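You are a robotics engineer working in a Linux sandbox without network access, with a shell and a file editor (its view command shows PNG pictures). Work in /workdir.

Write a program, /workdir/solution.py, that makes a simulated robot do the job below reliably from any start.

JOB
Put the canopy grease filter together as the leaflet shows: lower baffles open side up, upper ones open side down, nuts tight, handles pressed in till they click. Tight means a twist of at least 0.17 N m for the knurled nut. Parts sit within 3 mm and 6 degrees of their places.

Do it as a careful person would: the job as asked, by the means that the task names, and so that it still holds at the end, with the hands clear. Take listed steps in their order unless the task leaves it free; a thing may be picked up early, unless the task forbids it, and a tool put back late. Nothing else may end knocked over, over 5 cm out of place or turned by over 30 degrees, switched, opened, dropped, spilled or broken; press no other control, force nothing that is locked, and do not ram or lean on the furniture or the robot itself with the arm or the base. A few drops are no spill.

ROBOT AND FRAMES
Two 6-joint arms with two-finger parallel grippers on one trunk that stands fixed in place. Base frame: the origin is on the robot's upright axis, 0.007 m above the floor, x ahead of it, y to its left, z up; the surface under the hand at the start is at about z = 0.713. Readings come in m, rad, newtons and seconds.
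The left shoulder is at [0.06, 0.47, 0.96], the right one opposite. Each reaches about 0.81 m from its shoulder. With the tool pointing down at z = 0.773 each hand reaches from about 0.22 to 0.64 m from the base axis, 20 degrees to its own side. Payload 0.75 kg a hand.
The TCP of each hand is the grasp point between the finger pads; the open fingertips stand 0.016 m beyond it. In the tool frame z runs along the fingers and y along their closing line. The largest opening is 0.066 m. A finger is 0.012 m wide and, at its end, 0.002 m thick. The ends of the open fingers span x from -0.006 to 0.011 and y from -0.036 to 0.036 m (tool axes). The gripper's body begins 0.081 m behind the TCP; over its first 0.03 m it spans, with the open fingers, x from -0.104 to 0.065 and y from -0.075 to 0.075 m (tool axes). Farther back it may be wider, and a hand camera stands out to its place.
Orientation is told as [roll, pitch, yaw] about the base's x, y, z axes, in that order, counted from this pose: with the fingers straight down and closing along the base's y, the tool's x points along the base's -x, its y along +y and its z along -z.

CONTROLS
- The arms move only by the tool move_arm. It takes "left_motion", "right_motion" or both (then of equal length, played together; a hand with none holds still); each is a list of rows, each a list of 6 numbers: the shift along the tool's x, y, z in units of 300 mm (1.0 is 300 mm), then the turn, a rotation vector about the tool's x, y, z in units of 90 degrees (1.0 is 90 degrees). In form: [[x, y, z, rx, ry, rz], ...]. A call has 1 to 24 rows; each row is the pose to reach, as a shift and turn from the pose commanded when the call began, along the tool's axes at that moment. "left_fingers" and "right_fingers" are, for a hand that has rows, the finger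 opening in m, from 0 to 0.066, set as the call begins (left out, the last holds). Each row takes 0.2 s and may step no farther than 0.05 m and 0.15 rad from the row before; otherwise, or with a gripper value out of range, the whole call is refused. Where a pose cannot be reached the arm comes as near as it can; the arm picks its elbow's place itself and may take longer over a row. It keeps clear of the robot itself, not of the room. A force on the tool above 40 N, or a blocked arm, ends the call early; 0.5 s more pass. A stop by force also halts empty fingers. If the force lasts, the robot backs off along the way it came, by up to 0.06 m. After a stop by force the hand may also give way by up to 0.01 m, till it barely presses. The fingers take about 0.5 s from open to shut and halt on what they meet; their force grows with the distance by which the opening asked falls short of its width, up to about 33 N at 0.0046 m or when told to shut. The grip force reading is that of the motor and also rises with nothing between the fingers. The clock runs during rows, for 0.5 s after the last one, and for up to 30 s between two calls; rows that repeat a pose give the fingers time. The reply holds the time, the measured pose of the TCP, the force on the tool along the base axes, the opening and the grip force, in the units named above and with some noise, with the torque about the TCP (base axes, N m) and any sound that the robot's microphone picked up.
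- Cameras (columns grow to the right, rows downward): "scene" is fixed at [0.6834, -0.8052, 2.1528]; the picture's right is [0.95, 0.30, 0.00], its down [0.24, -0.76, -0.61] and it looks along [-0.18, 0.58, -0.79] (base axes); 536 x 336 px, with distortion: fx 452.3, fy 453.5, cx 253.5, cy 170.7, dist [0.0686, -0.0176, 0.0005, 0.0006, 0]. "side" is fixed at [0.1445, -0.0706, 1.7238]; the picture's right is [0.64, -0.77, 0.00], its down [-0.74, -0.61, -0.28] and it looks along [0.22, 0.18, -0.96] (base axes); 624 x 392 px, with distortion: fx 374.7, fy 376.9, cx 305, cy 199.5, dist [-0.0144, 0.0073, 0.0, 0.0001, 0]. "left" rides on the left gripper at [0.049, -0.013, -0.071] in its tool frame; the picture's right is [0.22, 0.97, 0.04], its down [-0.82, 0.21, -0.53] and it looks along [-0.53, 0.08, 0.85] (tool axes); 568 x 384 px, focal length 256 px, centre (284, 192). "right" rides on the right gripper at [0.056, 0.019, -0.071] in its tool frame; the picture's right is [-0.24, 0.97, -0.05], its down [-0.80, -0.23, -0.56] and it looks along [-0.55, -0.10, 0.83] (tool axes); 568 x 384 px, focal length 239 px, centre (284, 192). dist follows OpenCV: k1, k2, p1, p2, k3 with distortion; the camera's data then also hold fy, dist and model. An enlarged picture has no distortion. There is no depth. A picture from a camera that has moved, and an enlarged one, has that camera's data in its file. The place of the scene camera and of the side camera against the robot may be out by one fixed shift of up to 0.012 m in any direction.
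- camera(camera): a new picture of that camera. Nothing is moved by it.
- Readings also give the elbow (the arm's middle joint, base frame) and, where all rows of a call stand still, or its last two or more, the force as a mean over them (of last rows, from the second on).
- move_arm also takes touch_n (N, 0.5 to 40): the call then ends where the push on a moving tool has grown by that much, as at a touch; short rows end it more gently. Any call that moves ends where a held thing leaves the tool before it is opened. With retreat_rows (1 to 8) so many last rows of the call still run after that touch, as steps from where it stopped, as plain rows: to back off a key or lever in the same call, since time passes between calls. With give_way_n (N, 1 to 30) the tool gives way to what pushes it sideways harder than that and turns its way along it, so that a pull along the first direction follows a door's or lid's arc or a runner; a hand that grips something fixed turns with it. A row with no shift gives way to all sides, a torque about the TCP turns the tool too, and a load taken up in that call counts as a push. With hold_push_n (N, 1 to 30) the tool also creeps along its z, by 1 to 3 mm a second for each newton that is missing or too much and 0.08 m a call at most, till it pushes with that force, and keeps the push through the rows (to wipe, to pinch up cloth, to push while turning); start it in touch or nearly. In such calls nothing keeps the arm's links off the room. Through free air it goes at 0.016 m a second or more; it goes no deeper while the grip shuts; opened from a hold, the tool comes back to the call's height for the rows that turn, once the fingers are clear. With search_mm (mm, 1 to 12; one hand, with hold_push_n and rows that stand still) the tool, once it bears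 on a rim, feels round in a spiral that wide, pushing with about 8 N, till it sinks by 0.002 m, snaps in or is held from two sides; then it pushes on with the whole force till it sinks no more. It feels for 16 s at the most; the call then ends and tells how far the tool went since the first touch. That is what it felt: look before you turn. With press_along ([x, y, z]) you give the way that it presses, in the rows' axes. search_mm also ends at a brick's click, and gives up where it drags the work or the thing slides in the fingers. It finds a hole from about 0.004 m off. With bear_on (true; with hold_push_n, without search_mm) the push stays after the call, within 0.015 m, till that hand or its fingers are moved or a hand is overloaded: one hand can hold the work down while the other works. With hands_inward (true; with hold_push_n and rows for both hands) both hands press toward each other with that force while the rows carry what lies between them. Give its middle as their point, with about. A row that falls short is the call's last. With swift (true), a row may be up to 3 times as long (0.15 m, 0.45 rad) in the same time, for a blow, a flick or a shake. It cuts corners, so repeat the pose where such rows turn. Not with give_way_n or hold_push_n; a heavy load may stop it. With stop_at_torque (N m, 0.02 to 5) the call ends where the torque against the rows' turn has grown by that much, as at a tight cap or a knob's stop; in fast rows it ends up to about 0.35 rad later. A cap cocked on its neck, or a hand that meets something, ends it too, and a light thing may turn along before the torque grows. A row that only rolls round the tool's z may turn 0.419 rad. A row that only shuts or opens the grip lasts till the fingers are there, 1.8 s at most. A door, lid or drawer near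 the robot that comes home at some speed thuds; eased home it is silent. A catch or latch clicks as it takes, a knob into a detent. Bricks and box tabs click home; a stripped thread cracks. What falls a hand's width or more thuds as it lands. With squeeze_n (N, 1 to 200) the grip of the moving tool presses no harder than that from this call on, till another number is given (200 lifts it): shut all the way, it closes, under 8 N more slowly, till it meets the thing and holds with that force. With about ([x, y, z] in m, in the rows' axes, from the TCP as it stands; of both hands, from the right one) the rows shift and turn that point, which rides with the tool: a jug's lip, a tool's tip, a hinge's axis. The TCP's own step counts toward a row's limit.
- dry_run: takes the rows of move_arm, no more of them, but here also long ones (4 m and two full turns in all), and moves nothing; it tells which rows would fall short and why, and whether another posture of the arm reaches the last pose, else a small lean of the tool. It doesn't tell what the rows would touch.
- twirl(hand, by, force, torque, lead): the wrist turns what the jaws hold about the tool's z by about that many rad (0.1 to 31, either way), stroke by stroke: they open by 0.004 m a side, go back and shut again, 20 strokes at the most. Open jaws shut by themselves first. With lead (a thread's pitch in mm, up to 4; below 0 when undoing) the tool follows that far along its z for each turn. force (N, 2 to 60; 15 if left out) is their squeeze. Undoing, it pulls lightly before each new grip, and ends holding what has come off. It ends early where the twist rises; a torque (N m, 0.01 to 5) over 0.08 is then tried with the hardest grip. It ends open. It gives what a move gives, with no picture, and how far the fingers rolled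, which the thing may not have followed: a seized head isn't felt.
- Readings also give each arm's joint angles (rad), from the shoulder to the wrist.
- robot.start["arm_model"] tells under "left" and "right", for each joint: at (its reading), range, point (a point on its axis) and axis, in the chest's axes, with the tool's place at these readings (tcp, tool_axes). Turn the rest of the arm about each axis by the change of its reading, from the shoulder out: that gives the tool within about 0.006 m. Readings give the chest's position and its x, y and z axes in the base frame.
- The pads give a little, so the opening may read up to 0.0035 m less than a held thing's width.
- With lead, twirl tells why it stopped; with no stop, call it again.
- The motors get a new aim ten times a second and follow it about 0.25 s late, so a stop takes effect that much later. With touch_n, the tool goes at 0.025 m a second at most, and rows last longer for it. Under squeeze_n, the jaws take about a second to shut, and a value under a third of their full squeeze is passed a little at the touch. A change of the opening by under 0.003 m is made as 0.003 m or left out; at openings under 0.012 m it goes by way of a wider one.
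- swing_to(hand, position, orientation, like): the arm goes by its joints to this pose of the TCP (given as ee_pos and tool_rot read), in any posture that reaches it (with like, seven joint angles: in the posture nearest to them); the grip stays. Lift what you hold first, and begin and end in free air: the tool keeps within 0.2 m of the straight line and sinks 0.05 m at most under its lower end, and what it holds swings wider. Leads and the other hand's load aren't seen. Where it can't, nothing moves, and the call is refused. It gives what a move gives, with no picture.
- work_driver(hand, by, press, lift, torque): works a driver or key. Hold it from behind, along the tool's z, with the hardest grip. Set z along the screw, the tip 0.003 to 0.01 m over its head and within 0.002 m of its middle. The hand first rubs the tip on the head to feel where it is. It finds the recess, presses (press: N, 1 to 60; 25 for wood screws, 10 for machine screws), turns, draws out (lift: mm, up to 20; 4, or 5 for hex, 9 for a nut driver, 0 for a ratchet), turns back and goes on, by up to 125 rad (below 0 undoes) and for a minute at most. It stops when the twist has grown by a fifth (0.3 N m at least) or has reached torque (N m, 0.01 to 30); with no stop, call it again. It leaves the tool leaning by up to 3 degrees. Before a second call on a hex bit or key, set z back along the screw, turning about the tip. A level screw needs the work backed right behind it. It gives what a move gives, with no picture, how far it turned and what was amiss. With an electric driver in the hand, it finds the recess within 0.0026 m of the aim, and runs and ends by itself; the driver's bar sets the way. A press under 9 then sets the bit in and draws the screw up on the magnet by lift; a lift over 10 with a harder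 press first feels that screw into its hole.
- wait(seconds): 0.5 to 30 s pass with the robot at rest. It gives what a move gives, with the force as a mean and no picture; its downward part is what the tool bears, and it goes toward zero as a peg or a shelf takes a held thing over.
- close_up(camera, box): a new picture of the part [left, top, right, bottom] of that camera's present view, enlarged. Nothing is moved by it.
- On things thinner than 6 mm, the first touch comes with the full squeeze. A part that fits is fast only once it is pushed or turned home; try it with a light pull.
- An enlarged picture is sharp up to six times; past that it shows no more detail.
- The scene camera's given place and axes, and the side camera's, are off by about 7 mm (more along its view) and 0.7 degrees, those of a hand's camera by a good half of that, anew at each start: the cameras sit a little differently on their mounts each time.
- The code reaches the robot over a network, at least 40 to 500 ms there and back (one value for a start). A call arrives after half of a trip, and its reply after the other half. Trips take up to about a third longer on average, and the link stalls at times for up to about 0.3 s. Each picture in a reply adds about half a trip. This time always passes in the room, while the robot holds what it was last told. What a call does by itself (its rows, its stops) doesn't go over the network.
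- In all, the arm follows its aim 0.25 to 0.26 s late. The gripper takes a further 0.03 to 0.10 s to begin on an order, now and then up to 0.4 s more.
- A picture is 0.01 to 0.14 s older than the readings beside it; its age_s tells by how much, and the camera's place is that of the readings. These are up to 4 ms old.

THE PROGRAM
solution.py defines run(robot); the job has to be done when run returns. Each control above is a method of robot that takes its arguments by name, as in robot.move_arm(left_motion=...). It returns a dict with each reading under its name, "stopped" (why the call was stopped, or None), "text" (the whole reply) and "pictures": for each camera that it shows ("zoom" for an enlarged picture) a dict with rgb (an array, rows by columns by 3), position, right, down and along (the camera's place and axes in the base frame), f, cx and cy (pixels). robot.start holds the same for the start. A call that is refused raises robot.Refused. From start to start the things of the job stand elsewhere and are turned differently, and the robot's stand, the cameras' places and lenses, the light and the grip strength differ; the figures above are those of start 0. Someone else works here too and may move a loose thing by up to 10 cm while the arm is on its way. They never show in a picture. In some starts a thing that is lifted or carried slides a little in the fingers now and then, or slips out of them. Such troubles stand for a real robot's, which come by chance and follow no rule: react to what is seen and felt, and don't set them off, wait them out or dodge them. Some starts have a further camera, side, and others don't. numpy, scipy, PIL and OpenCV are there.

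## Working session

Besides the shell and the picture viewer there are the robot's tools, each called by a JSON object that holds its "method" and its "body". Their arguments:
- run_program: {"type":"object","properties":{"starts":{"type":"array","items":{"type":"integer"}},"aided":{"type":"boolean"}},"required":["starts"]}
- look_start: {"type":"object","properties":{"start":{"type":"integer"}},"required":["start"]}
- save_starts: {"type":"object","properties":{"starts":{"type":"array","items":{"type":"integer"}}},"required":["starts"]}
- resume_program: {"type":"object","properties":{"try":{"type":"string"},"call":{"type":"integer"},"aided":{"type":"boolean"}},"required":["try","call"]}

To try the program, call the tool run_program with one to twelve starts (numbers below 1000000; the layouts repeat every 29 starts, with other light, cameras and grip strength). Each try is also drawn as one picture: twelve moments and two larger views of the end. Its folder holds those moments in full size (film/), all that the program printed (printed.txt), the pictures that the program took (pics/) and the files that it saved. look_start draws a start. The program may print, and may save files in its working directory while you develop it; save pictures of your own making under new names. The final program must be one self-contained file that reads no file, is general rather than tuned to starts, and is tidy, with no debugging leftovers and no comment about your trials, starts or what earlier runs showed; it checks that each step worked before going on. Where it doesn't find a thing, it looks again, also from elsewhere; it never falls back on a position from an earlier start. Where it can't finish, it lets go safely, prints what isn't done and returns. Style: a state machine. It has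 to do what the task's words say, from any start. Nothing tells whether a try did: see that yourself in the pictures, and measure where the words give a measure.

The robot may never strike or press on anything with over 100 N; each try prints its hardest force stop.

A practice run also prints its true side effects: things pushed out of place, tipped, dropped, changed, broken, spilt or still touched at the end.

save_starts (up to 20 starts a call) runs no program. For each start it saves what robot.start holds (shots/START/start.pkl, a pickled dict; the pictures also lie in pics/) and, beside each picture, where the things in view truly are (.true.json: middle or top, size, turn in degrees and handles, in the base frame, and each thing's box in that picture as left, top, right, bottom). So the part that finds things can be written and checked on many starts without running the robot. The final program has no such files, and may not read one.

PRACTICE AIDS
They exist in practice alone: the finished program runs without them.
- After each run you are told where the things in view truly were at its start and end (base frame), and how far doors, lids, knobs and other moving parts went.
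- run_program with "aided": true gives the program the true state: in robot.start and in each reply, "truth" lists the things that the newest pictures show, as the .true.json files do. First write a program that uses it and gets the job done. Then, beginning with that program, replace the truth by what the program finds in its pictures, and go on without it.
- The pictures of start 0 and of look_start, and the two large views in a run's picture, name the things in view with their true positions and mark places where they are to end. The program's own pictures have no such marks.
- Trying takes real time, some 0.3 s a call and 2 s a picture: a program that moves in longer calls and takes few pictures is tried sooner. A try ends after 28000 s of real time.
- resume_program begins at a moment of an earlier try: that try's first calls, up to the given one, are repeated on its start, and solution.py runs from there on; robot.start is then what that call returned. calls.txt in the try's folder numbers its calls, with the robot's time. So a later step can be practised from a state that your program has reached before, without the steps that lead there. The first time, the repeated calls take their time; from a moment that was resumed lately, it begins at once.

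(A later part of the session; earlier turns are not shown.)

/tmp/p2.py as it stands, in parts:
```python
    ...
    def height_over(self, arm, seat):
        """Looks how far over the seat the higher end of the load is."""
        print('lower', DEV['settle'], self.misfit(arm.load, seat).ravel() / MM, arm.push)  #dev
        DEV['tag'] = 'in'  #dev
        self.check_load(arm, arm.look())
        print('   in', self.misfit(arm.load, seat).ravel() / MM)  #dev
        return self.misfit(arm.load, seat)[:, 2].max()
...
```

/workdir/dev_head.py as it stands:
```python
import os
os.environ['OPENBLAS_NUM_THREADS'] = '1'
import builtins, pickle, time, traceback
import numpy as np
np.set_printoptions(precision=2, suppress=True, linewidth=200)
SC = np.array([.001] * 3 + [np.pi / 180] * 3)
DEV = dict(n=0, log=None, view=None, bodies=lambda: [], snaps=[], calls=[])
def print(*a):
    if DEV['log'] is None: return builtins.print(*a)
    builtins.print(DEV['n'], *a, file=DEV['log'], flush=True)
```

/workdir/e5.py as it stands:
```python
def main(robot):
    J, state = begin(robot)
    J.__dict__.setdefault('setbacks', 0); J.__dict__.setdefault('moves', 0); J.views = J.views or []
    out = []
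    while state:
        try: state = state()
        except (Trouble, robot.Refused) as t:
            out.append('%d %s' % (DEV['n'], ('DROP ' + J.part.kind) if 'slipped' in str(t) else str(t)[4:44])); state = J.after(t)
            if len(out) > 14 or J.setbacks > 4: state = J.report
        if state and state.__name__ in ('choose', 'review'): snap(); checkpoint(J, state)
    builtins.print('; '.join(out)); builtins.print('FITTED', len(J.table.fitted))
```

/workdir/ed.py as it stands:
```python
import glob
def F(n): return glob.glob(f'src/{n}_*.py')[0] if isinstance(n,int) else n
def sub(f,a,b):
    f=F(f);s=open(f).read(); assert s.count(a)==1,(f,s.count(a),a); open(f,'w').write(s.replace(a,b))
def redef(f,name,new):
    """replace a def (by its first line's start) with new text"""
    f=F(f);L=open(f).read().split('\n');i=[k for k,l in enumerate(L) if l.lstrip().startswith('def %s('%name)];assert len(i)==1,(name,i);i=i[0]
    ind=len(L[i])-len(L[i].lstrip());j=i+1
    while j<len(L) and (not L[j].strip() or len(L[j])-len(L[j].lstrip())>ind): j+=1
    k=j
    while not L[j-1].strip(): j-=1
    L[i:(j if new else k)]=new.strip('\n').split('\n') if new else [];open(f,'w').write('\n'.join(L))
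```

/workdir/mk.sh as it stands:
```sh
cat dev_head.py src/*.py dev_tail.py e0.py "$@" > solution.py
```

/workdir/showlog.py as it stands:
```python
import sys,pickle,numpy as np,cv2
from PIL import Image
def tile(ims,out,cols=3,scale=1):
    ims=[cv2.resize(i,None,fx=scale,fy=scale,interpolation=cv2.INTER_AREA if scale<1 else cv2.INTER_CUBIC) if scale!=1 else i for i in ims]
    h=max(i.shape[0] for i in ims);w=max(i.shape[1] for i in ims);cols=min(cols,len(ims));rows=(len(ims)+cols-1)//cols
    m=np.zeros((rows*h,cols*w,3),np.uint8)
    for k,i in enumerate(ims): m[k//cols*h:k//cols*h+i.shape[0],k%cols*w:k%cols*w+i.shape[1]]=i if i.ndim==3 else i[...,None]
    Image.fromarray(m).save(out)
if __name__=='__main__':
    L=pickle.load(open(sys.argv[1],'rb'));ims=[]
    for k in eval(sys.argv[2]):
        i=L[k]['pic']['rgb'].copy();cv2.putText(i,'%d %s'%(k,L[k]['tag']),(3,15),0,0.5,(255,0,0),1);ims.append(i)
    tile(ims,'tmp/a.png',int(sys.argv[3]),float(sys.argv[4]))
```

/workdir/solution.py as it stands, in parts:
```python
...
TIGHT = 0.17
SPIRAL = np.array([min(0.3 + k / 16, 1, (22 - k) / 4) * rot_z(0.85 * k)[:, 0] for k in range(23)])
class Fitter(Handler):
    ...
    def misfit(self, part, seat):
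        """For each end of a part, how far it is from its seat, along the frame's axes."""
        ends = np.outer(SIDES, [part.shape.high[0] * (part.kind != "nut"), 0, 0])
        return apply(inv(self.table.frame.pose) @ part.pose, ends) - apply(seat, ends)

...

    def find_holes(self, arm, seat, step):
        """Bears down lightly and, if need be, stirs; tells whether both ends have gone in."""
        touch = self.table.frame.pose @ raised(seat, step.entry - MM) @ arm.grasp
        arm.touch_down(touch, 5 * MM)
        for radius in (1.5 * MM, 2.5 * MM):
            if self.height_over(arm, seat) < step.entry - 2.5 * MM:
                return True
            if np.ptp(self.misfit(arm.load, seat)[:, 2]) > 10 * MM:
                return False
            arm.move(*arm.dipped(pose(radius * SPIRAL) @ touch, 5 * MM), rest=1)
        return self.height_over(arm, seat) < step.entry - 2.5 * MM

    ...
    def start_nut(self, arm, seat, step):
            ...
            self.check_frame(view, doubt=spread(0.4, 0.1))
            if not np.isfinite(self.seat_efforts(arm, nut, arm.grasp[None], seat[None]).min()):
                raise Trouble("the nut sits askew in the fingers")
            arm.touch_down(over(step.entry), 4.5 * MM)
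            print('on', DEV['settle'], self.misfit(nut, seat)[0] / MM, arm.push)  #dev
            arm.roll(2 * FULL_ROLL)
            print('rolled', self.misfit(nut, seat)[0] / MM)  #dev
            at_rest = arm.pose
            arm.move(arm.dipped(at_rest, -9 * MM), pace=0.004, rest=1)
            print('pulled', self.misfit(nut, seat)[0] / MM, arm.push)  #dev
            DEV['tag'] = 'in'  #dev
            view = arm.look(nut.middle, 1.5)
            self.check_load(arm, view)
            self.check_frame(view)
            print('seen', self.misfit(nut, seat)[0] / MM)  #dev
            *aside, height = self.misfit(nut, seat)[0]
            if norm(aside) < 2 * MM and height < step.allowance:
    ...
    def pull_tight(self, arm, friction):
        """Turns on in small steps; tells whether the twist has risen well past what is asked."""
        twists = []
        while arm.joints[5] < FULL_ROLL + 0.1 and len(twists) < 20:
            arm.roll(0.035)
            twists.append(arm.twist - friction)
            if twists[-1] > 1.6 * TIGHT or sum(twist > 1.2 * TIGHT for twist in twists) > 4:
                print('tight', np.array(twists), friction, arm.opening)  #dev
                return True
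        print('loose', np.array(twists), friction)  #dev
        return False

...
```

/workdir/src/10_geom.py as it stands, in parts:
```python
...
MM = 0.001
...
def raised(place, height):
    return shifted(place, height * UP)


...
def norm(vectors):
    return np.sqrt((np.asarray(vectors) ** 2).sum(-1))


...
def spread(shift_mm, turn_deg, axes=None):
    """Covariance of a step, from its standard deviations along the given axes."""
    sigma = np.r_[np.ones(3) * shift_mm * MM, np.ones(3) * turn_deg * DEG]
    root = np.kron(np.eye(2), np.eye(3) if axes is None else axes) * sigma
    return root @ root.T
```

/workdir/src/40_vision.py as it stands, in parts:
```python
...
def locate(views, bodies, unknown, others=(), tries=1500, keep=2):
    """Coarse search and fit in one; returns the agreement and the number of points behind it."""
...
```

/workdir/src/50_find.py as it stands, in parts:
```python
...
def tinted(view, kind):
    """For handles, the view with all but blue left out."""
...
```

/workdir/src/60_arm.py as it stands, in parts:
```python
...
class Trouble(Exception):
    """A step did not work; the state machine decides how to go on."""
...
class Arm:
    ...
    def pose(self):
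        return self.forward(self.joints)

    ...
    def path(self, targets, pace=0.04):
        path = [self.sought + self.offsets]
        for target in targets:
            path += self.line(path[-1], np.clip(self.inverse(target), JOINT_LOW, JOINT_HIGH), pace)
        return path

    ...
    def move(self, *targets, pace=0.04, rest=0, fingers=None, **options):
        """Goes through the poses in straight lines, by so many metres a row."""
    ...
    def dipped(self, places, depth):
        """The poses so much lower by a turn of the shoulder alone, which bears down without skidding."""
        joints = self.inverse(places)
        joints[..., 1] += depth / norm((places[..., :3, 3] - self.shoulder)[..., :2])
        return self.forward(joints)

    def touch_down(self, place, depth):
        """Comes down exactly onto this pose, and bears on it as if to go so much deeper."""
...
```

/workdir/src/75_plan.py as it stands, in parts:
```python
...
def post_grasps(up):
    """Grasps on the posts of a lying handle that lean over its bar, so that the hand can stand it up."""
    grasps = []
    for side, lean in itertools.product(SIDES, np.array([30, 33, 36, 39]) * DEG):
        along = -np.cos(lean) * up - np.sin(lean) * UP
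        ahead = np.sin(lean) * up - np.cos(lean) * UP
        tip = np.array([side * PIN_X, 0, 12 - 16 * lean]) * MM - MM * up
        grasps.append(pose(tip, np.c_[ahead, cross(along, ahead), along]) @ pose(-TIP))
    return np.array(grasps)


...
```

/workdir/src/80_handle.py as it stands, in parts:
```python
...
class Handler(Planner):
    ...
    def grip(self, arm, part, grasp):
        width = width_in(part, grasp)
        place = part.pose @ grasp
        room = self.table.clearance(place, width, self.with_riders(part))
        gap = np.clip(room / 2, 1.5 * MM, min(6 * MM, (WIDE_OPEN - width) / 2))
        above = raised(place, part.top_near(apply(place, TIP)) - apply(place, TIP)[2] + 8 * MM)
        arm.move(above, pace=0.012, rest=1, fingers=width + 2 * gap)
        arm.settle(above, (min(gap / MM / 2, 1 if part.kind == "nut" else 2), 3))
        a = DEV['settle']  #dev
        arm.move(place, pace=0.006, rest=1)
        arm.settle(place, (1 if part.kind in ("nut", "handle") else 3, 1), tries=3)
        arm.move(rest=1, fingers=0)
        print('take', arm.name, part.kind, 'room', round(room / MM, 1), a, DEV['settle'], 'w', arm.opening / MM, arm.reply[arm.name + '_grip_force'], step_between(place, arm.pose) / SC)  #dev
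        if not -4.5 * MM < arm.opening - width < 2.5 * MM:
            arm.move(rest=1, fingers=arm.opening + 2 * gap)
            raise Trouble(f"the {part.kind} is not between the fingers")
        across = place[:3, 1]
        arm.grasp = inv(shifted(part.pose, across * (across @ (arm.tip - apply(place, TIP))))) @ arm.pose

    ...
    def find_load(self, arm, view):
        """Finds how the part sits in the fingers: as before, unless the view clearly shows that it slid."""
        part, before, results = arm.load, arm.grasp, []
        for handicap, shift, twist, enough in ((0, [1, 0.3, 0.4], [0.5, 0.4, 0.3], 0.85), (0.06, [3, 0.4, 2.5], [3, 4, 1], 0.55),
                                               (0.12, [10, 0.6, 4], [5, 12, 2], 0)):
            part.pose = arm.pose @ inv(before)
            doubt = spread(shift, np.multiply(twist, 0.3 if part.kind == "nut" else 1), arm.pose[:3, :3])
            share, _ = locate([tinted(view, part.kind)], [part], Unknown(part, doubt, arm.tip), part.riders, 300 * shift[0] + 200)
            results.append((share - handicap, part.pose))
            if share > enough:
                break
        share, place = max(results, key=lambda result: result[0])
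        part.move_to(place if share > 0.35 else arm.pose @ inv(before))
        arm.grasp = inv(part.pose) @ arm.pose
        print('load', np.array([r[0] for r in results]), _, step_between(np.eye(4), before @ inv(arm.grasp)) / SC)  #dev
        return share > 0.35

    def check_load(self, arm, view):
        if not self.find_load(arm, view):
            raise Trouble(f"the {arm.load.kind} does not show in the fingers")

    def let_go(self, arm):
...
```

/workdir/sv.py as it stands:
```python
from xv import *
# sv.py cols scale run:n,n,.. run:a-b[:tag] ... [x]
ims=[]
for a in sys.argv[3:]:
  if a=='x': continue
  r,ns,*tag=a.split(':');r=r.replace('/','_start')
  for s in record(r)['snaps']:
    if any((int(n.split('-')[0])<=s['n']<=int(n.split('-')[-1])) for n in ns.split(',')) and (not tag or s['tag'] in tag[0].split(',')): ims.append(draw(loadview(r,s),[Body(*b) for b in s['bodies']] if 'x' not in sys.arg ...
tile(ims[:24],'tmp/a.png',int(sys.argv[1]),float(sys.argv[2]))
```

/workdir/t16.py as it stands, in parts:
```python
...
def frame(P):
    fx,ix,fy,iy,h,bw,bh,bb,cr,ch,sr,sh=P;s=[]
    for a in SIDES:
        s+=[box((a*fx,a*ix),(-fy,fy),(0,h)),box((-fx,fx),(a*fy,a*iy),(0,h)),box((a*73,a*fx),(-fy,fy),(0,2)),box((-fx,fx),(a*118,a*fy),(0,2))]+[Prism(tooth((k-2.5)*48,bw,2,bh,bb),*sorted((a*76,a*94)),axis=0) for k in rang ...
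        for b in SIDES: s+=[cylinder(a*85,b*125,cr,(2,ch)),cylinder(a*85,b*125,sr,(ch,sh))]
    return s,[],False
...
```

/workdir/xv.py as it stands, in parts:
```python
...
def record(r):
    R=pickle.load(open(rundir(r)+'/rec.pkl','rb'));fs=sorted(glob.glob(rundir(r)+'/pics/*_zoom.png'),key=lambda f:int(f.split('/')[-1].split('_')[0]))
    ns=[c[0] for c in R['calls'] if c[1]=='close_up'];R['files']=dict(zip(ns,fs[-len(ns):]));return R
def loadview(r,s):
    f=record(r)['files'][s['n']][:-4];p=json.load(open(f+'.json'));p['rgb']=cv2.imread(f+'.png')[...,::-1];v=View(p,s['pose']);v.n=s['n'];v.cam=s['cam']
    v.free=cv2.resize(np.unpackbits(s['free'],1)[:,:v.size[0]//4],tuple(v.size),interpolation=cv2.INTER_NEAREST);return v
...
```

```bash
cd /workdir && cut -c1-165 runs/027_start7/log.txt | awk '!($2=="frame") && !($2=="nut" && $3<1 && $4~/\[/) && !($2=="load" && $1<140 && $1>15)'
```

```text
0 resume (np.float64(0.0008213793341774693), '/workdir/runs/025_start7/ck/969.pkl')
0 == fetch nuts 0.0 left [0.52 0.23] [-3.5  0.   2.8] [ 0.  0. -1.]
3 confirm nut 0.92 [-0.02  3.05  0.23 -0.04 -0.02 -0.03]
9 take left nut room 15.8 (0, array([0.88, 1.18])) (2, array([1.27, 0.41])) w 22.3 31.0 [ 1.23  0.26  0.    0.09 -0.02 -0.1 ]
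11 load [0.81 0.83] 124 [ 0.64 -0.17 -1.16  0.01  1.14 -0.01]
14 load [0.45 0.74] 142 [-0.03 -0.18 -2.78 -0.42  2.54 -0.02]
14 Setback: the nut sits askew in the fingers
15 spot 600 0.64 [ 0.29 -0.02]
28 review 0.05 4
28 follow 0.72 [-0.14 -0.29 -0.42  0.21  0.03 -0.12]
28 guesses [0.22 0.16]
28 found nut [290.36 -16.55   6.13] -17 [ 0. -0.  1.]
28 nut 0.87 | 0.44/0.50
28 == fetch nuts 0.0 left [ 0.29 -0.02] [-2.47 -2.47  2.8 ] [ 0.  0. -1.]
31 confirm nut 0.91 [-0.18 -0.61  0.31 -0.04  0.05  0.15]
35 take left nut room 11.6 (0, array([0.9 , 0.39])) (1, array([1.06, 0.95])) w 22.3 31.1 [ 0.81 -1.77  0.72 -0.28 -0.27 -0.18]
44 on [-1.25 -1.49 -1.25 -0.32  3.58  4.41] [-0.15 -1.    6.81] 4.8
45 rolled [1.79 0.16 4.98]
46 pulled [1.89 0.36 5.38] -13.0
47 seen [0.18 0.01 7.91]
108   < move_arm stopped in row 5 (left hand): the torque grew by the amount asked; the comm 
116 tight [0.29] 0.05 0.0225
152 test 1 [[0.34 0.42 0.27 0.29 0.26 0.27 0.18 0.14 0.12 0.1  0.26 0.31 0.31 0.35 0.3  0.25 0.26 0.2  0.18 0.18 0.17 0.2  0.28 0.37 0.35 0.38 0.32 0.26 0.19 0.24]
 [0.02 0.06 0.13 0.17 0.23 0.27 0.33 0.38 0.43 0.48 0.53 0.57 0.61 0.67 0.72 0.77 0.83 0.88 0.93 0.98 1.03 1.08 1.12 1.16 1.21 1.26 1.32 1.37 1.43 1.48]]
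160 test -1 [[ 0.04 -0.01 -0.06 -0.08 -0.04 -0.11 -0.13 -0.15]
 [-0.   -0.02 -0.04 -0.06 -0.08 -0.1  -0.11 -0.13]]
167   < move_arm stopped in row 1 (left hand): the held thing left the tool; the commanded p 
180 loose [ 0.1   0.15  0.14  0.18  0.18  0.03 -0.07 -0.04 -0.01 -0.05  0.01 -0.01  0.01  0.03  0.06 -0.05  0.02  0.03 -0.01  0.04] 0.05
183 == fetch handles 2.85 left [0.62 0.43] [35.   -1.    1.95] [ 0.   -0.81 -0.59]
186 confirm handle 0.49 [ 1.18 -1.13  0.78  1.44 -1.82 -0.04]
191 take left handle room 15.8 (1, array([1.32, 0.13])) (1, array([3.55, 4.25])) w 10.9 30.3 [ 4.09 -0.41  4.58 -0.22 -0.84  0.29]
193 load [0.28 0.54] 194 [ 0.09 -1.2  -4.61  3.3   0.94 -0.99]
193 spot 600 1.47 [0.57 0.49]
195 load [0.61 0.51] 195 [ 0.07  0.22  0.07 -0.02 -0.14 -0.07]
199 == fetch handles 1.07 left [0.57 0.48] [-35.    -1.     1.11] [ 0.   -0.78 -0.63]
201 confirm handle 0.68 [ 0.56  0.58 -0.02  0.15  0.05  0.16]
204 take left handle room 10.6 (0, array([0.78, 2.34])) (0, array([2.59, 2.29])) w 10.9 30.9 [ 2.86 -0.02  1.91 -0.12 -0.8   0.47]
206 load [0.48 0.58] 133 [-0.06 -0.38  1.12  1.66 -2.24  1.49]
210 load [0.36 0.31 0.26] 132 [ 0.06  0.03 -0.29  0.11 -0.38  0.06]
214 lower [-0.34 14.27 -2.09  0.59  0.75 -4.19] [ 0.03 -0.05  4.92 -0.22 -0.05  5.02] 6.8
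215 load [0.35 0.33 0.29] 128 [ 0.2   0.11  0.25  0.05 -0.46  0.3 ]
215    in [ 0.19 -0.4   5.1   0.45 -0.39  5.97]
216 lower [-0.34 14.27 -2.09  0.59  0.75 -4.19] [-0.31 -0.25  4.86  0.38 -0.24  5.47] 6.7
217 load [0.4  0.35 0.3 ] 130 [ 0.08 -0.12  0.05  0.01 -0.13  0.04]
217    in [-0.08 -0.22  4.59  0.61 -0.22  5.41]
218 lower [-0.34 14.27 -2.09  0.59  0.75 -4.19] [-0.49 -0.32  4.78  0.27 -0.32  5.5 ] 6.4
219 load [0.41 0.35 0.3 ] 130 [ 0.07 -0.11 -0.01 -0.02 -0.    0.01]
219    in [-0.41 -0.56  4.65  0.34 -0.55  5.45]
224 load [0.39 0.33 0.27] 130 [-0.1   0.01 -0.34 -0.02  0.16 -0.14]
228 lower [ 1.02 -1.31  4.32  1.2  -3.2   4.08] [-0.89  0.32  4.23 -0.73  0.32  4.32] 6.6
229 load [0.34 0.28 0.23] 133 [-0.  0. -0.  0. -0.  0.]
229 Setback: the handle does not show in the fingers
242 review 0.05 5
242 follow 0.73 [-0.05 -0.97 -0.47  0.01  0.51  0.32]
242 guesses [0.53 0.51 0.   0.  ]
242 found handle [260.39 182.21  54.47] 84 [ 0. -0.  1.]
242 handle 0.53 | 0.00
244 confirm handle 0.74 [ 0.7  -1.19  0.48  0.04 -1.12  0.74]
247 take left handle room 15.8 (0, array([0.24, 1.13])) (0, array([0.2, 0.9])) w 10.9 30.7 [-0.21 -0.15  0.72  0.11 -0.09 -0.01]
248 [] tip [-85.11   3.08  63.44] F [-1.7, 2.6, 7.1] T [0.17, 0.09, 0.02] w 0.0109 31.1 roll -2.48
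249 [] tip [-84.72   2.5   63.04] F [-1.8, 2.3, 14.6] T [0.28, 0.25, 0.03] w 0.0109 31.1 roll -2.48
250   < move_arm  snap
250 ['snap'] tip [-84.56   2.87  62.13] F [-0.5, 4.1, 22.2] T [0.33, 0.39, 0.04] w 0.0109 30.6 roll -2.48
253 == fetch handles 0.0 left [0.58 0.15] [ 0.   0.  18.5] [ 0.  0. -1.]
255 confirm handle 0.8 [-1.05 -0.46 -1.02  0.12  0.68 -1.85]
260 take left handle room 15.1 (1, array([0.52, 0.18])) (1, array([0.27, 0.33])) w 10.9 31.0 [ 0.39 -0.22  0.62 -0.07  0.34  0.04]
262 load [0.54 0.61] 137 [ 1.68 -0.19  1.45  0.23  3.46  0.23]
266 load [0.65 0.74] 142 [-0.71  0.56  2.42  2.17  4.64  0.67]
270 lower [ 0.66  2.32 -5.8   4.3   3.1  -3.45] [3.61 1.29 7.96 3.2  1.29 7.8 ] 10.9
271 load [0.54 0.66] 136 [-4.19 -0.26  0.51 -0.45  2.91 -0.77]
271    in [ 2.85 -2.86 10.45  3.61 -2.97  6.17]
272 lower [ 0.66  2.32 -5.8   4.3   3.1  -3.45] [ 1.91 -2.66  9.79  2.31 -2.76  5.81] 11.3
273 load [0.7  0.65] 136 [ 0.04 -0.04 -0.02 -0.08  0.27 -0.24]
273    in [ 1.32 -2.96  9.79  2.08 -3.09  5.29]
274 lower [ 0.66  2.32 -5.8   4.3   3.1  -3.45] [ 0.76 -2.76  9.57  2.52 -2.9   5.19] 5.4
275 load [0.68 0.66] 135 [-0.05  0.09  0.07  0.09 -0.09 -0.41]
275    in [ 0.26 -3.08  9.63  2.51 -3.23  5.35]
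280 load [0.64 0.69] 137 [-0.72  0.02 -2.    0.89  1.39  0.67]
284 lower [-2.34  1.82  1.64  2.16 -2.19 -0.77] [-0.09 -1.28  4.51 -0.22 -1.28  4.29] 6.0
285 load [0.74 0.66] 134 [ 0.05  0.06 -0.18  0.02  0.3  -0.34]
285    in [-0.72 -1.54  4.68 -0.42 -1.55  3.81]
286 lower [-2.34  1.82  1.64  2.16 -2.19 -0.77] [-0.09 -1.38  4.43  0.1  -1.38  3.64] 6.4
287 load [0.74 0.68] 138 [-0.02 -0.05 -0.05 -0.04  0.16  0.03]
287    in [-0.35 -1.59  4.63 -0.15 -1.6   3.47]
288 lower [-2.34  1.82  1.64  2.16 -2.19 -0.77] [ 0.22 -1.35  4.56  0.35 -1.36  3.62] 2.9
289 load [0.74 0.66] 134 [-0.01 -0.02 -0.01 -0.03  0.11  0.1 ]
289    in [-0.16 -1.78  4.94 -0.22 -1.79  3.72]
294 load [0.75 0.69] 138 [-0.05 -0.04 -0.09 -0.11  0.21  0.02]
298 lower [ 0.22  1.29 -0.31  2.34 -1.66 -4.94] [ 2.41 -1.04 10.58  1.93 -1.05 10.07] 12.4
299 load [0.73 0.68] 138 [ 0.05 -0.04 -0.14 -0.22  0.36 -0.22]
299    in [ 2.2  -1.28 10.63  2.1  -1.28  9.53]
300 lower [ 0.22  1.29 -0.31  2.34 -1.66 -4.94] [ 2.   -0.2   9.09  1.76 -0.21  7.92] 3.9
301 load [0.71 0.74] 138 [ 0.07 -0.48 -0.75 -1.36  1.64 -0.09]
301    in [ 2.04 -0.33  9.52  2.01 -0.41  6.02]
302 lower [ 0.22  1.29 -0.31  2.34 -1.66 -4.94] [-0.42 -0.17  4.62 -0.01 -0.23  1.7 ] 0.8
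303 load [0.78 0.72] 138 [ 0.04  0.01 -0.   -0.03  0.14 -0.08]
303    in [-0.46 -0.28  4.72  0.02 -0.35  1.45]
308 load [0.8  0.74] 137 [-0.1  -0.02 -0.09  0.06  0.13  0.02]
312 lower [-0.48  8.53  4.15  0.89 -3.21 -5.09] [-0.43  0.14  5.1  -0.55  0.14  5.02] 1.5
313 load [0.75 0.76] 138 [-0.76  0.12  0.3   0.48  2.1  -0.36]
313    in [-1.14 -0.91  6.73 -0.82 -0.97  3.61]
314 lower [-0.48  8.53  4.15  0.89 -3.21 -5.09] [-0.88 -0.33  6.9  -0.3  -0.39  3.86] -0.1
315 load [0.81 0.75] 138 [-0.01 -0.03 -0.   -0.03  0.01  0.04]
315    in [-1.15 -0.72  6.79 -0.67 -0.78  3.65]
316 lower [-0.48  8.53  4.15  0.89 -3.21 -5.09] [-0.41 -0.69  6.9   0.09 -0.75  3.84] -0.9
317 load [0.81 0.75] 139 [-0.02 -0.04  0.01 -0.08  0.04  0.04]
317    in [-0.7  -1.04  6.89 -0.26 -1.11  3.65]
318 Setback: the handle does not go in
319 spot 600 0.29 [0.48 0.16]
321 load [0.76 0.71] 139 [ 0.   -0.   -0.15 -0.08 -0.17  0.08]
336 review 0.05 5
336 guesses [0. 0.]
336 found handle [478.76 155.01  15.93] -102 [0. 0. 1.]
336 handle 0.66 | 0.42/0.41
336 == fetch handles 0.0 left [0.48 0.16] [ 0.   0.  18.5] [ 0.  0. -1.]
339 confirm handle 0.73 [ 0.13  0.46 -0.25 -0.01 -0.04 -0.03]
342 take left handle room 15.8 (0, array([0.68, 0.18])) (0, array([0.39, 0.83])) w 10.9 30.9 [ 0.45  0.08  0.78 -0.2   0.23  0.02]
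344 load [0.7  0.68] 138 [ 0.28 -0.39 -0.39  0.18  0.33 -0.06]
348 load [0.7  0.67] 135 [ 0.15  0.07 -0.09  0.17  0.17 -0.04]
352 lower [ 3.49  3.97  0.49  2.08 -1.11 -4.37] [ 2.22 -0.08  6.68  2.36 -0.08  6.6 ] 5.7
353 load [0.7  0.66] 137 [-0.02  0.05 -0.09  0.11  0.15  0.02]
353    in [2.58 0.12 6.72 2.76 0.12 6.5 ]
354 lower [ 3.49  3.97  0.49  2.08 -1.11 -4.37] [-0.04 -0.07  3.48 -0.17 -0.06  2.86] 1.0
355 load [0.7  0.68] 137 [-0.02  0.04 -0.05  0.04  0.19  0.05]
355    in [0.5  0.16 3.53 0.42 0.16 2.74]
356 [] tip [85.94 -2.9  66.02] F [-5.9, 3.5, 1.9] T [0.13, 0.28, 0.01] w 0.0109 31.2 roll 1.0
357 [] tip [85.96 -2.63 63.4 ] F [-2.3, 1.0, 4.5] T [0.19, 0.26, 0.07] w 0.0109 30.9 roll 1.0
358 [] tip [86.08 -2.71 63.2 ] F [-3.0, 2.5, 7.4] T [0.19, 0.17, -0.01] w 0.0109 31.1 roll 1.0
359 [] tip [86.26 -2.8  62.89] F [-2.1, 1.6, 15.8] T [0.31, 0.35, 0.01] w 0.0109 31.0 roll 1.0
360   < move_arm  snap
360 ['snap'] tip [85.88 -2.5  61.99] F [-5.3, 4.9, 14.2] T [0.23, 0.24, 0.03] w 0.0109 30.9 roll 1.0
364 The filter is put together.
```

```bash
cd /workdir && python sv.py 3 0.9 027/7:186,210,215,262,266,299
```

```text
(no output)
```

View /workdir/tmp/a.png

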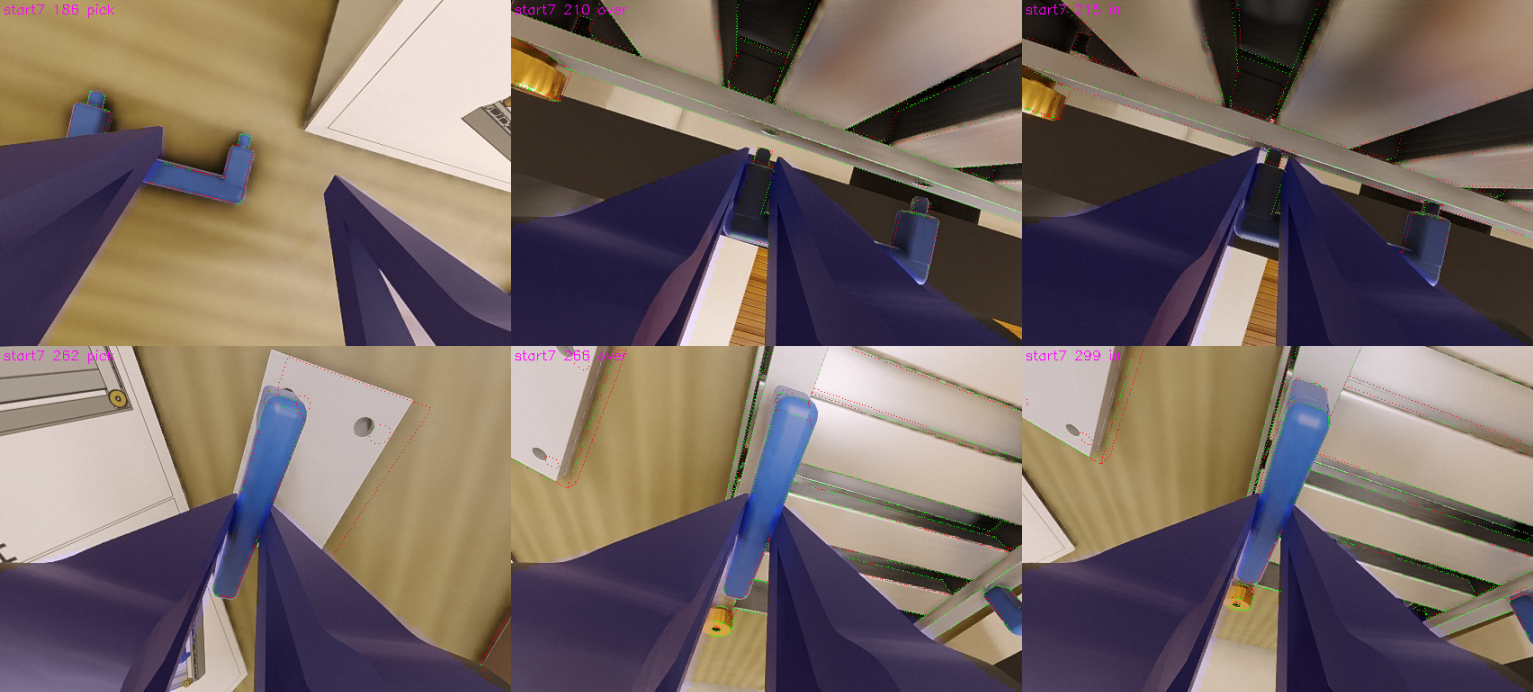

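```bash
cd /workdir && cat > t35.py <<'EOF'
from xv import *
ims=[]
for r,ns in (('027_start7',(186,210,266,299)),('026_start10',(155,165,193,198))):
    for s in record(r)['snaps']:
        if s['n'] in ns:
            v=loadview(r,s);t=v.tone[...,2]-v.tone[...,0]
            im=cv2.applyColorMap(np.uint8(np.clip(np.floor(t*10)/10,0,1)*255),cv2.COLORMAP_JET)[...,::-1].copy()
            for k in range(11): im[:12,k*20:k*20+20]=cv2.applyColorMap(np.uint8([[k*25.5]]),cv2.COLORMAP_JET)[0,0,::-1]
            ims.append(im)
tile(ims,'tmp/a.png',4,0.6)
EOF
python t35.py
```

```text
(no output)
```

View /workdir/tmp/a.png

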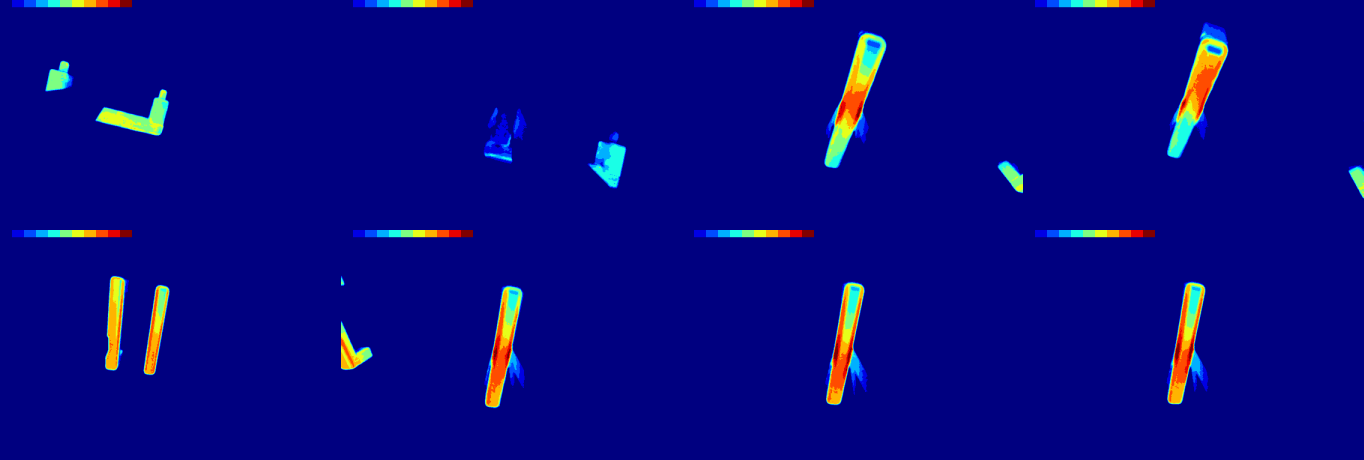

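```bash
cd /workdir && cat > /tmp/p6.py <<'EOF'
import sys; sys.path.insert(0,'.')
from ed import *
sub(80,'''            doubt = spread(shift, np.multiply(twist, 0.3 if part.kind == "nut" else 1), arm.pose[:3, :3])
            share, _ = locate([tinted(view, part.kind)], [part],''','''            doubt = spread(shift, np.multiply(twist, 0.3 if part.kind in ("nut", "handle") else 1), arm.pose[:3, :3])
            share, _ = locate(views, [part],''')
sub(80,'''        part, before, results = arm.load, arm.grasp, []
''','''        part, before, results = arm.load, arm.grasp, []
        views = list(dict.fromkeys([view, tinted(view, part.kind)]))
''')
sub(80,'''        return share > 0.35

    def check_load(self, arm, view):
        if not self.find_load(arm, view):
            raise Trouble(f"the {arm.load.kind} does not show in the fingers")
''','''        return share > 0.25

    def check_load(self, arm, view):
        if not self.find_load(arm, view):
            raise Trouble(f"the {arm.load.kind} does not show in the fingers")
''')
sub(80,"arm.reply[arm.name + '_grip_force'], step_between","arm.push, step_between")
sub(75,"* MM - MM * up","* MM + 0.3 * MM * up")
redef(85,'find_holes','''
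    def gone_in(self, arm, seat, step):
        """Whether both ends of the load have gone in; a handle's short pins are in once they are centred."""
        height = self.height_over(arm, seat)
        centred = arm.load.kind == "handle" and norm(self.misfit(arm.load, seat)[:, :2]).max() < 1.2 * MM
        return height < step.entry - (0.5 if centred else 2.5) * MM

    def find_holes(self, arm, seat, step):
        """Bears down lightly and, if need be, stirs; tells whether both ends have gone in."""
        touch = self.table.frame.pose @ raised(seat, step.entry - MM) @ arm.grasp
        arm.touch_down(touch, 5 * MM)
        for radius in (1.5 * MM, 2.5 * MM):
            if self.gone_in(arm, seat, step):
                return True
            if np.ptp(self.misfit(arm.load, seat)[:, 2]) > 10 * MM:
                return False
            arm.move(*arm.dipped(pose(radius * SPIRAL) @ touch, 5 * MM), rest=1)
        return self.gone_in(arm, seat, step)
''')
sub(85,"if twists[-1] > 1.6 * TIGHT or sum(twist > 1.2 * TIGHT for twist in twists) > 4:","if np.greater(twists, 1.55 * TIGHT).sum() > 1 or np.greater(twists, 1.2 * TIGHT).sum() > 5:")
sub(85,"at_rest, -9 * MM","at_rest, -8 * MM")
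EOF
python /tmp/p6.py; sh mk.sh e5.py; rm -rf runs/01*/pics runs/02[0-3]*/pics; df -h /workdir | tail -1
```

```text
/dev/vda        252G  2.4G   79G   3% /
```

{"method": "run_program", "body": {"starts": [0,1,2,3,4,5,6,8,9,11,13,15]}}

```text
start 0: the program ran to its end; ended at 1217 s after 685 calls; force stops 0; side effects: none; picture: runs/028_start0/film.png
truly, at the start (base frame, m): 
truly, at the end (base frame, m): filter frame middle [0.367, 0.202, 0.739], turned -82.0 degrees; baffle middle [0.381, 0.106, 0.724], turned -82.0 degrees; baffle middle [0.375, 0.155, 0.724], turned -82.0 degrees; baffle middle [0.368, 0.202, 0.724], turned -82.0 degrees; baffle middle [0.354, 0.296, 0.724], turned -82.0 degrees; baffle middle [0.359, 0.25, 0.724], turned -82.0 degrees; baffle middle [0.368, 0.177, 0.746], turned 98.0 degrees; baffle middle [0.356, 0.273, 0.743], turned -81.0 degrees; baffle middle [0.377, 0.131, 0.743], turned 99.0 degrees; baffle middle [0.363, 0.225, 0.743], turned 99.0 degrees; spacer comb middle [0.452, 0.214, 0.74], turned 98.0 degrees; clamp bar middle [0.452, 0.214, 0.754], turned -82.0 degrees; spacer comb middle [0.282, 0.189, 0.74], turned -82.0 degrees; clamp bar middle [0.284, 0.189, 0.76], turned -82.0 degrees; filter handle middle [0.516, 0.202, 0.735], turned 82.0 degrees; filter handle middle [0.552, 0.197, 0.735], turned 82.0 degrees
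260 comb is not between the fingers; 403 e is no part left for the upper baffles; 426 e is no part left for the upper baffles; 447 e is no part left for the upper baffles; 536 strip does not lie in its seat; 570 strip does not lie in its seat; 605 strip does not lie in its seat; 642 strip does not lie in its seat; 685 strip does not lie in its seat
FITTED 12
calls 685 real 1398 cpu 193

start 1: the program ran to its end; ended at 1259 s after 705 calls; force stops 0; side effects: none; picture: runs/028_start1/film.png
truly, at the start (base frame, m): 
truly, at the end (base frame, m): 
108 baffle is not where it was; 135 DROP baffle; 306 DROP nut; 357 nut is not between the fingers
FITTED 4
calls 705 real 1220 cpu 129

start 2: the program ran to its end; ended at 865 s after 485 calls; force stops 0; side effects: none; picture: runs/028_start2/film.png
truly, at the start (base frame, m): 
truly, at the end (base frame, m): filter frame middle [0.436, 0.199, 0.736], turned -91.0 degrees; baffle middle [0.436, 0.15, 0.721], turned -91.0 degrees; baffle middle [0.436, 0.246, 0.721], turned -91.0 degrees; baffle middle [0.437, 0.198, 0.721], turned -91.0 degrees; baffle middle [0.435, 0.102, 0.721], turned 89.0 degrees; baffle middle [0.438, 0.294, 0.721], turned -91.0 degrees; baffle middle [0.437, 0.222, 0.74], turned 89.0 degrees; baffle middle [0.438, 0.27, 0.74], turned 89.0 degrees; baffle middle [0.435, 0.127, 0.74], turned 89.0 degrees; baffle middle [0.436, 0.174, 0.74], turned 89.0 degrees; spacer comb middle [0.521, 0.197, 0.738], turned -91.0 degrees; clamp bar middle [0.521, 0.197, 0.751], turned -91.0 degrees; spacer comb middle [0.351, 0.2, 0.738], turned -91.0 degrees; clamp bar middle [0.656, 0.465, 0.714], turned -98.0 degrees; filter handle middle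 [0.646, 0.34, 0.725], turned -139.0 degrees; filter handle middle [0.628, 0.182, 0.733], turned 78.0 degrees
144 DROP baffle; 212 baffle is not where it was; 434 and can get at the strip; 448 and can get at the strip; 459 and can get at the strip; 470 and can get at the strip; 485 and can get at the strip
FITTED 12
calls 485 real 978 cpu 134

start 3: the program ran to its end; ended at 1550 s after 1089 calls; force stops 0; side effects: none; picture: runs/028_start3/film.png
truly, at the start (base frame, m): 
truly, at the end (base frame, m): filter frame middle [0.355, 0.195, 0.74], turned -91.0 degrees; baffle middle [0.355, 0.147, 0.725], turned -91.0 degrees; baffle middle [0.354, 0.099, 0.725], turned -91.0 degrees; baffle middle [0.357, 0.242, 0.725], turned 89.0 degrees; baffle middle [0.357, 0.291, 0.725], turned -91.0 degrees; baffle middle [0.356, 0.195, 0.725], turned -91.0 degrees; baffle middle [0.357, 0.268, 0.744], turned 89.0 degrees; baffle middle [0.356, 0.172, 0.744], turned 89.0 degrees; baffle middle [0.355, 0.124, 0.744], turned 89.0 degrees; baffle middle [0.355, 0.22, 0.744], turned 89.0 degrees; spacer comb middle [0.441, 0.194, 0.741], turned 89.0 degrees; clamp bar middle [0.271, 0.196, 0.755], turned -91.0 degrees; spacer comb middle [0.27, 0.197, 0.741], turned -91.0 degrees; clamp bar middle [0.441, 0.193, 0.755], turned -91.0 degrees; filter handle middle [0.511, 0.185, 0.736], turned 92.0 degrees; filter handle middle [0.547, 0.187, 0.736], turned 92.0 degrees
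627 nut sits askew in the fingers
FITTED 15
calls 1089 real 1876 cpu 51

start 4: the program ran to its end; ended at 2085 s after 1189 calls; force stops 0; side effects: none; picture: runs/028_start4/film.png
truly, at the start (base frame, m): 
truly, at the end (base frame, m): filter frame middle [0.389, 0.172, 0.754], turned -102.0 degrees; baffle middle [0.378, 0.126, 0.739], turned -102.0 degrees; baffle middle [0.368, 0.079, 0.739], turned -102.0 degrees; baffle middle [0.388, 0.172, 0.739], turned -102.0 degrees; baffle middle [0.409, 0.266, 0.739], turned -103.0 degrees; baffle middle [0.399, 0.219, 0.739], turned -102.0 degrees; baffle middle [0.394, 0.196, 0.758], turned 78.0 degrees; baffle middle [0.373, 0.102, 0.758], turned 78.0 degrees; baffle middle [0.404, 0.244, 0.758], turned 78.0 degrees; baffle middle [0.384, 0.15, 0.758], turned 78.0 degrees; spacer comb middle [0.306, 0.191, 0.755], turned -102.0 degrees; clamp bar middle [0.471, 0.155, 0.769], turned -102.0 degrees; spacer comb middle [0.472, 0.155, 0.755], turned -102.0 degrees; clamp bar middle [0.306, 0.19, 0.769], turned -103.0 degrees; filter handle middle [0.471, 0.155, 0.783], turned 78.0 degrees; filter handle middle [0.306, 0.19, 0.783], turned 77.0 degrees
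154 baffle is not where it was; 247 comb does not lie in its seat; 311 comb does not lie in its seat; 350 comb does not lie in its seat; 500 strip does not lie in its seat; 552 strip does not lie in its seat; 597 handle is not between the fingers; 623 DROP handle; 659 strip does not lie in its seat
FITTED 19
calls 1189 real 2977 cpu 199

start 5: the program ran to its end; ended at 1977 s after 1060 calls; force stops 0; side effects: none; picture: runs/028_start5/film.png
truly, at the start (base frame, m): 
truly, at the end (base frame, m): filter frame middle [0.468, 0.211, 0.755], turned -89.0 degrees; baffle middle [0.47, 0.162, 0.74], turned -89.0 degrees; baffle middle [0.467, 0.259, 0.74], turned -89.0 degrees; baffle middle [0.471, 0.114, 0.74], turned 91.0 degrees; baffle middle [0.468, 0.307, 0.74], turned -90.0 degrees; baffle middle [0.469, 0.21, 0.74], turned 91.0 degrees; baffle middle [0.468, 0.282, 0.759], turned 91.0 degrees; baffle middle [0.442, 0.439, 0.736], turned 93.0 degrees; baffle middle [0.469, 0.138, 0.759], turned -89.0 degrees; baffle middle [0.469, 0.234, 0.759], turned 91.0 degrees; spacer comb middle [0.554, 0.213, 0.757], turned -89.0 degrees; clamp bar middle [0.64, 0.472, 0.733], turned -97.0 degrees; spacer comb middle [0.384, 0.209, 0.757], turned -89.0 degrees; clamp bar middle [0.684, 0.468, 0.733], turned -93.0 degrees; filter handle middle [0.563, 0.425, 0.761], turned -177.0 degrees; filter handle middle [0.561, 0.461, 0.761], turned -177.0 degrees
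313 DROP baffle; 363 baffle is not where it was; 399 baffle is not between the fingers; 439 e is no part left for the upper baffles; 454 and can get at the baffle; 541 e is no part left for the upper baffles; 557 and can get at the baffle
FITTED 10
calls 1060 real 2193 cpu 494

start 6: the program ran to its end; ended at 2428 s after 1498 calls; force stops 0; side effects: none; picture: runs/028_start6/film.png
truly, at the start (base frame, m): 
truly, at the end (base frame, m): filter frame middle [0.409, 0.094, 0.739], turned -103.0 degrees; baffle middle [0.399, 0.047, 0.724], turned -103.0 degrees; baffle middle [0.432, 0.188, 0.724], turned 77.0 degrees; baffle middle [0.41, 0.094, 0.724], turned 77.0 degrees; baffle middle [0.389, 0.001, 0.724], turned -103.0 degrees; baffle middle [0.421, 0.141, 0.724], turned -103.0 degrees; baffle middle [0.415, 0.118, 0.743], turned 77.0 degrees; baffle middle [0.426, 0.165, 0.743], turned 77.0 degrees; baffle middle [0.394, 0.024, 0.743], turned 77.0 degrees; baffle middle [0.404, 0.071, 0.743], turned 77.0 degrees; spacer comb middle [0.327, 0.114, 0.741], turned -103.0 degrees; clamp bar middle [0.327, 0.113, 0.754], turned -103.0 degrees; spacer comb middle [0.492, 0.076, 0.741], turned -103.0 degrees; clamp bar middle [0.492, 0.076, 0.754], turned 77.0 degrees; filter handle middle [0.731, 0.434, 0.719], turned -68.0 degrees; filter handle middle [0.293, 0.344, 0.731], turned -55.0 degrees
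243 comb does not lie in its seat; 357 DROP baffle; 506 DROP nut; 577 DROP nut; 698 DROP nut; 849 DROP nut; 969 DROP nut; 1175 handle is not where it was
FITTED 16
calls 1498 real 2883 cpu 151

start 8: the program ran to its end; ended at 1914 s after 1123 calls; force stops 0; side effects: none; picture: runs/028_start8/film.png
truly, at the start (base frame, m): 
truly, at the end (base frame, m): filter frame middle [0.399, 0.214, 0.75], turned -93.0 degrees; baffle middle [0.397, 0.166, 0.735], turned -93.0 degrees; baffle middle [0.403, 0.262, 0.735], turned 86.0 degrees; baffle middle [0.405, 0.31, 0.735], turned 86.0 degrees; baffle middle [0.395, 0.118, 0.735], turned -93.0 degrees; baffle middle [0.4, 0.213, 0.735], turned -93.0 degrees; baffle middle [0.401, 0.238, 0.754], turned 87.0 degrees; baffle middle [0.396, 0.142, 0.754], turned 87.0 degrees; baffle middle [0.404, 0.287, 0.754], turned 87.0 degrees; baffle middle [0.398, 0.19, 0.754], turned 87.0 degrees; spacer comb middle [0.484, 0.209, 0.752], turned -93.0 degrees; clamp bar middle [0.484, 0.209, 0.765], turned -94.0 degrees; spacer comb middle [0.314, 0.219, 0.752], turned -94.0 degrees; clamp bar middle [0.315, 0.219, 0.765], turned -93.0 degrees; filter handle middle [0.484, 0.209, 0.78], turned 87.0 degrees; filter handle middle [0.655, 0.285, 0.742], turned 124.0 degrees
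414 strip does not lie in its seat; 905 handle is not between the fingers; 948 handle does not click; 1042 handle does not show in the fingers; 1061 handle is not where it was; 1083 handle is not between the fingers; 1105 handle is not between the fingers; 1123 handle is not where it was
FITTED 18
calls 1123 real 2766 cpu 100

start 9: the program ran to its end; ended at 1313 s after 880 calls; force stops 0; side effects: none; picture: runs/028_start9/film.png
truly, at the start (base frame, m): 
truly, at the end (base frame, m): 
192 baffle is not where it was
FITTED 10
calls 880 real 1274 cpu 46

start 11: the program ran to its end; ended at 1423 s after 809 calls; force stops 1, the hardest at 40 N; side effects: none; picture: runs/028_start11/film.png
truly, at the start (base frame, m): 
truly, at the end (base frame, m): 
80 baffle is not where it was; 206 baffle is not where it was; 338 baffle is not where it was; 393 handle is not between the fingers; 411 left arm stopped in row 1 (left hand): t
FITTED 9
calls 809 real 1379 cpu 104

start 13: the program ran to its end; ended at 2978 s after 1518 calls; force stops 0; side effects: none; picture: runs/028_start13/film.png
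truly, at the start (base frame, m): 
truly, at the end (base frame, m): filter frame middle [0.357, 0.228, 0.75], turned -91.0 degrees; baffle middle [0.356, 0.132, 0.735], turned -91.0 degrees; baffle middle [0.356, 0.181, 0.735], turned -90.0 degrees; baffle middle [0.358, 0.276, 0.735], turned 89.0 degrees; baffle middle [0.357, 0.228, 0.735], turned -90.0 degrees; baffle middle [0.357, 0.325, 0.735], turned -91.0 degrees; baffle middle [0.357, 0.252, 0.754], turned 89.0 degrees; baffle middle [0.357, 0.204, 0.754], turned 89.0 degrees; baffle middle [0.355, 0.156, 0.754], turned 89.0 degrees; baffle middle [0.357, 0.3, 0.754], turned 90.0 degrees; spacer comb middle [0.441, 0.227, 0.751], turned -91.0 degrees; clamp bar middle [0.441, 0.227, 0.765], turned -91.0 degrees; spacer comb middle [0.272, 0.229, 0.751], turned -90.0 degrees; clamp bar middle [0.272, 0.23, 0.765], turned -91.0 degrees; filter handle middle [0.379, 0.026, 0.741], turned -115.0 degrees; filter handle middle [0.554, 0.296, 0.741], turned 132.0 degrees
107 DROP baffle; 162 baffle is not where it was; 427 strip does not lie in its seat; 462 strip does not lie in its seat; 695 DROP nut; 734 DROP nut; 917 nut is not between the fingers; 1015 e is no part left for the nuts; 1102 e is no part left for the nuts; 1143 nut is not between the fingers; 1518 DROP block
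FITTED 16
calls 1518 real 3717 cpu 773

start 15: the program ran to its end; ended at 1922 s after 1099 calls; force stops 0; side effects: none; picture: runs/028_start15/film.png
truly, at the start (base frame, m): 
truly, at the end (base frame, m): filter frame middle [0.388, 0.197, 0.746], turned -94.0 degrees; baffle middle [0.384, 0.15, 0.731], turned -94.0 degrees; baffle middle [0.387, 0.198, 0.731], turned -94.0 degrees; baffle middle [0.381, 0.101, 0.731], turned -94.0 degrees; baffle middle [0.395, 0.293, 0.731], turned -94.0 degrees; baffle middle [0.392, 0.245, 0.731], turned 86.0 degrees; baffle middle [0.392, 0.27, 0.75], turned 86.0 degrees; baffle middle [0.386, 0.174, 0.75], turned 86.0 degrees; baffle middle [0.383, 0.125, 0.75], turned 86.0 degrees; baffle middle [0.39, 0.221, 0.75], turned 86.0 degrees; spacer comb middle [0.303, 0.203, 0.748], turned -94.0 degrees; clamp bar middle [0.473, 0.191, 0.761], turned -94.0 degrees; spacer comb middle [0.473, 0.191, 0.748], turned -94.0 degrees; clamp bar middle [0.302, 0.204, 0.761], turned -94.0 degrees; filter handle middle [0.473, 0.191, 0.776], turned 86.0 degrees; filter handle middle [0.302, 0.204, 0.776], turned -94.0 degrees
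342 DROP baffle; 475 nut sits askew in the fingers; 597 DROP nut
FITTED 19
calls 1099 real 2751 cpu 77
```

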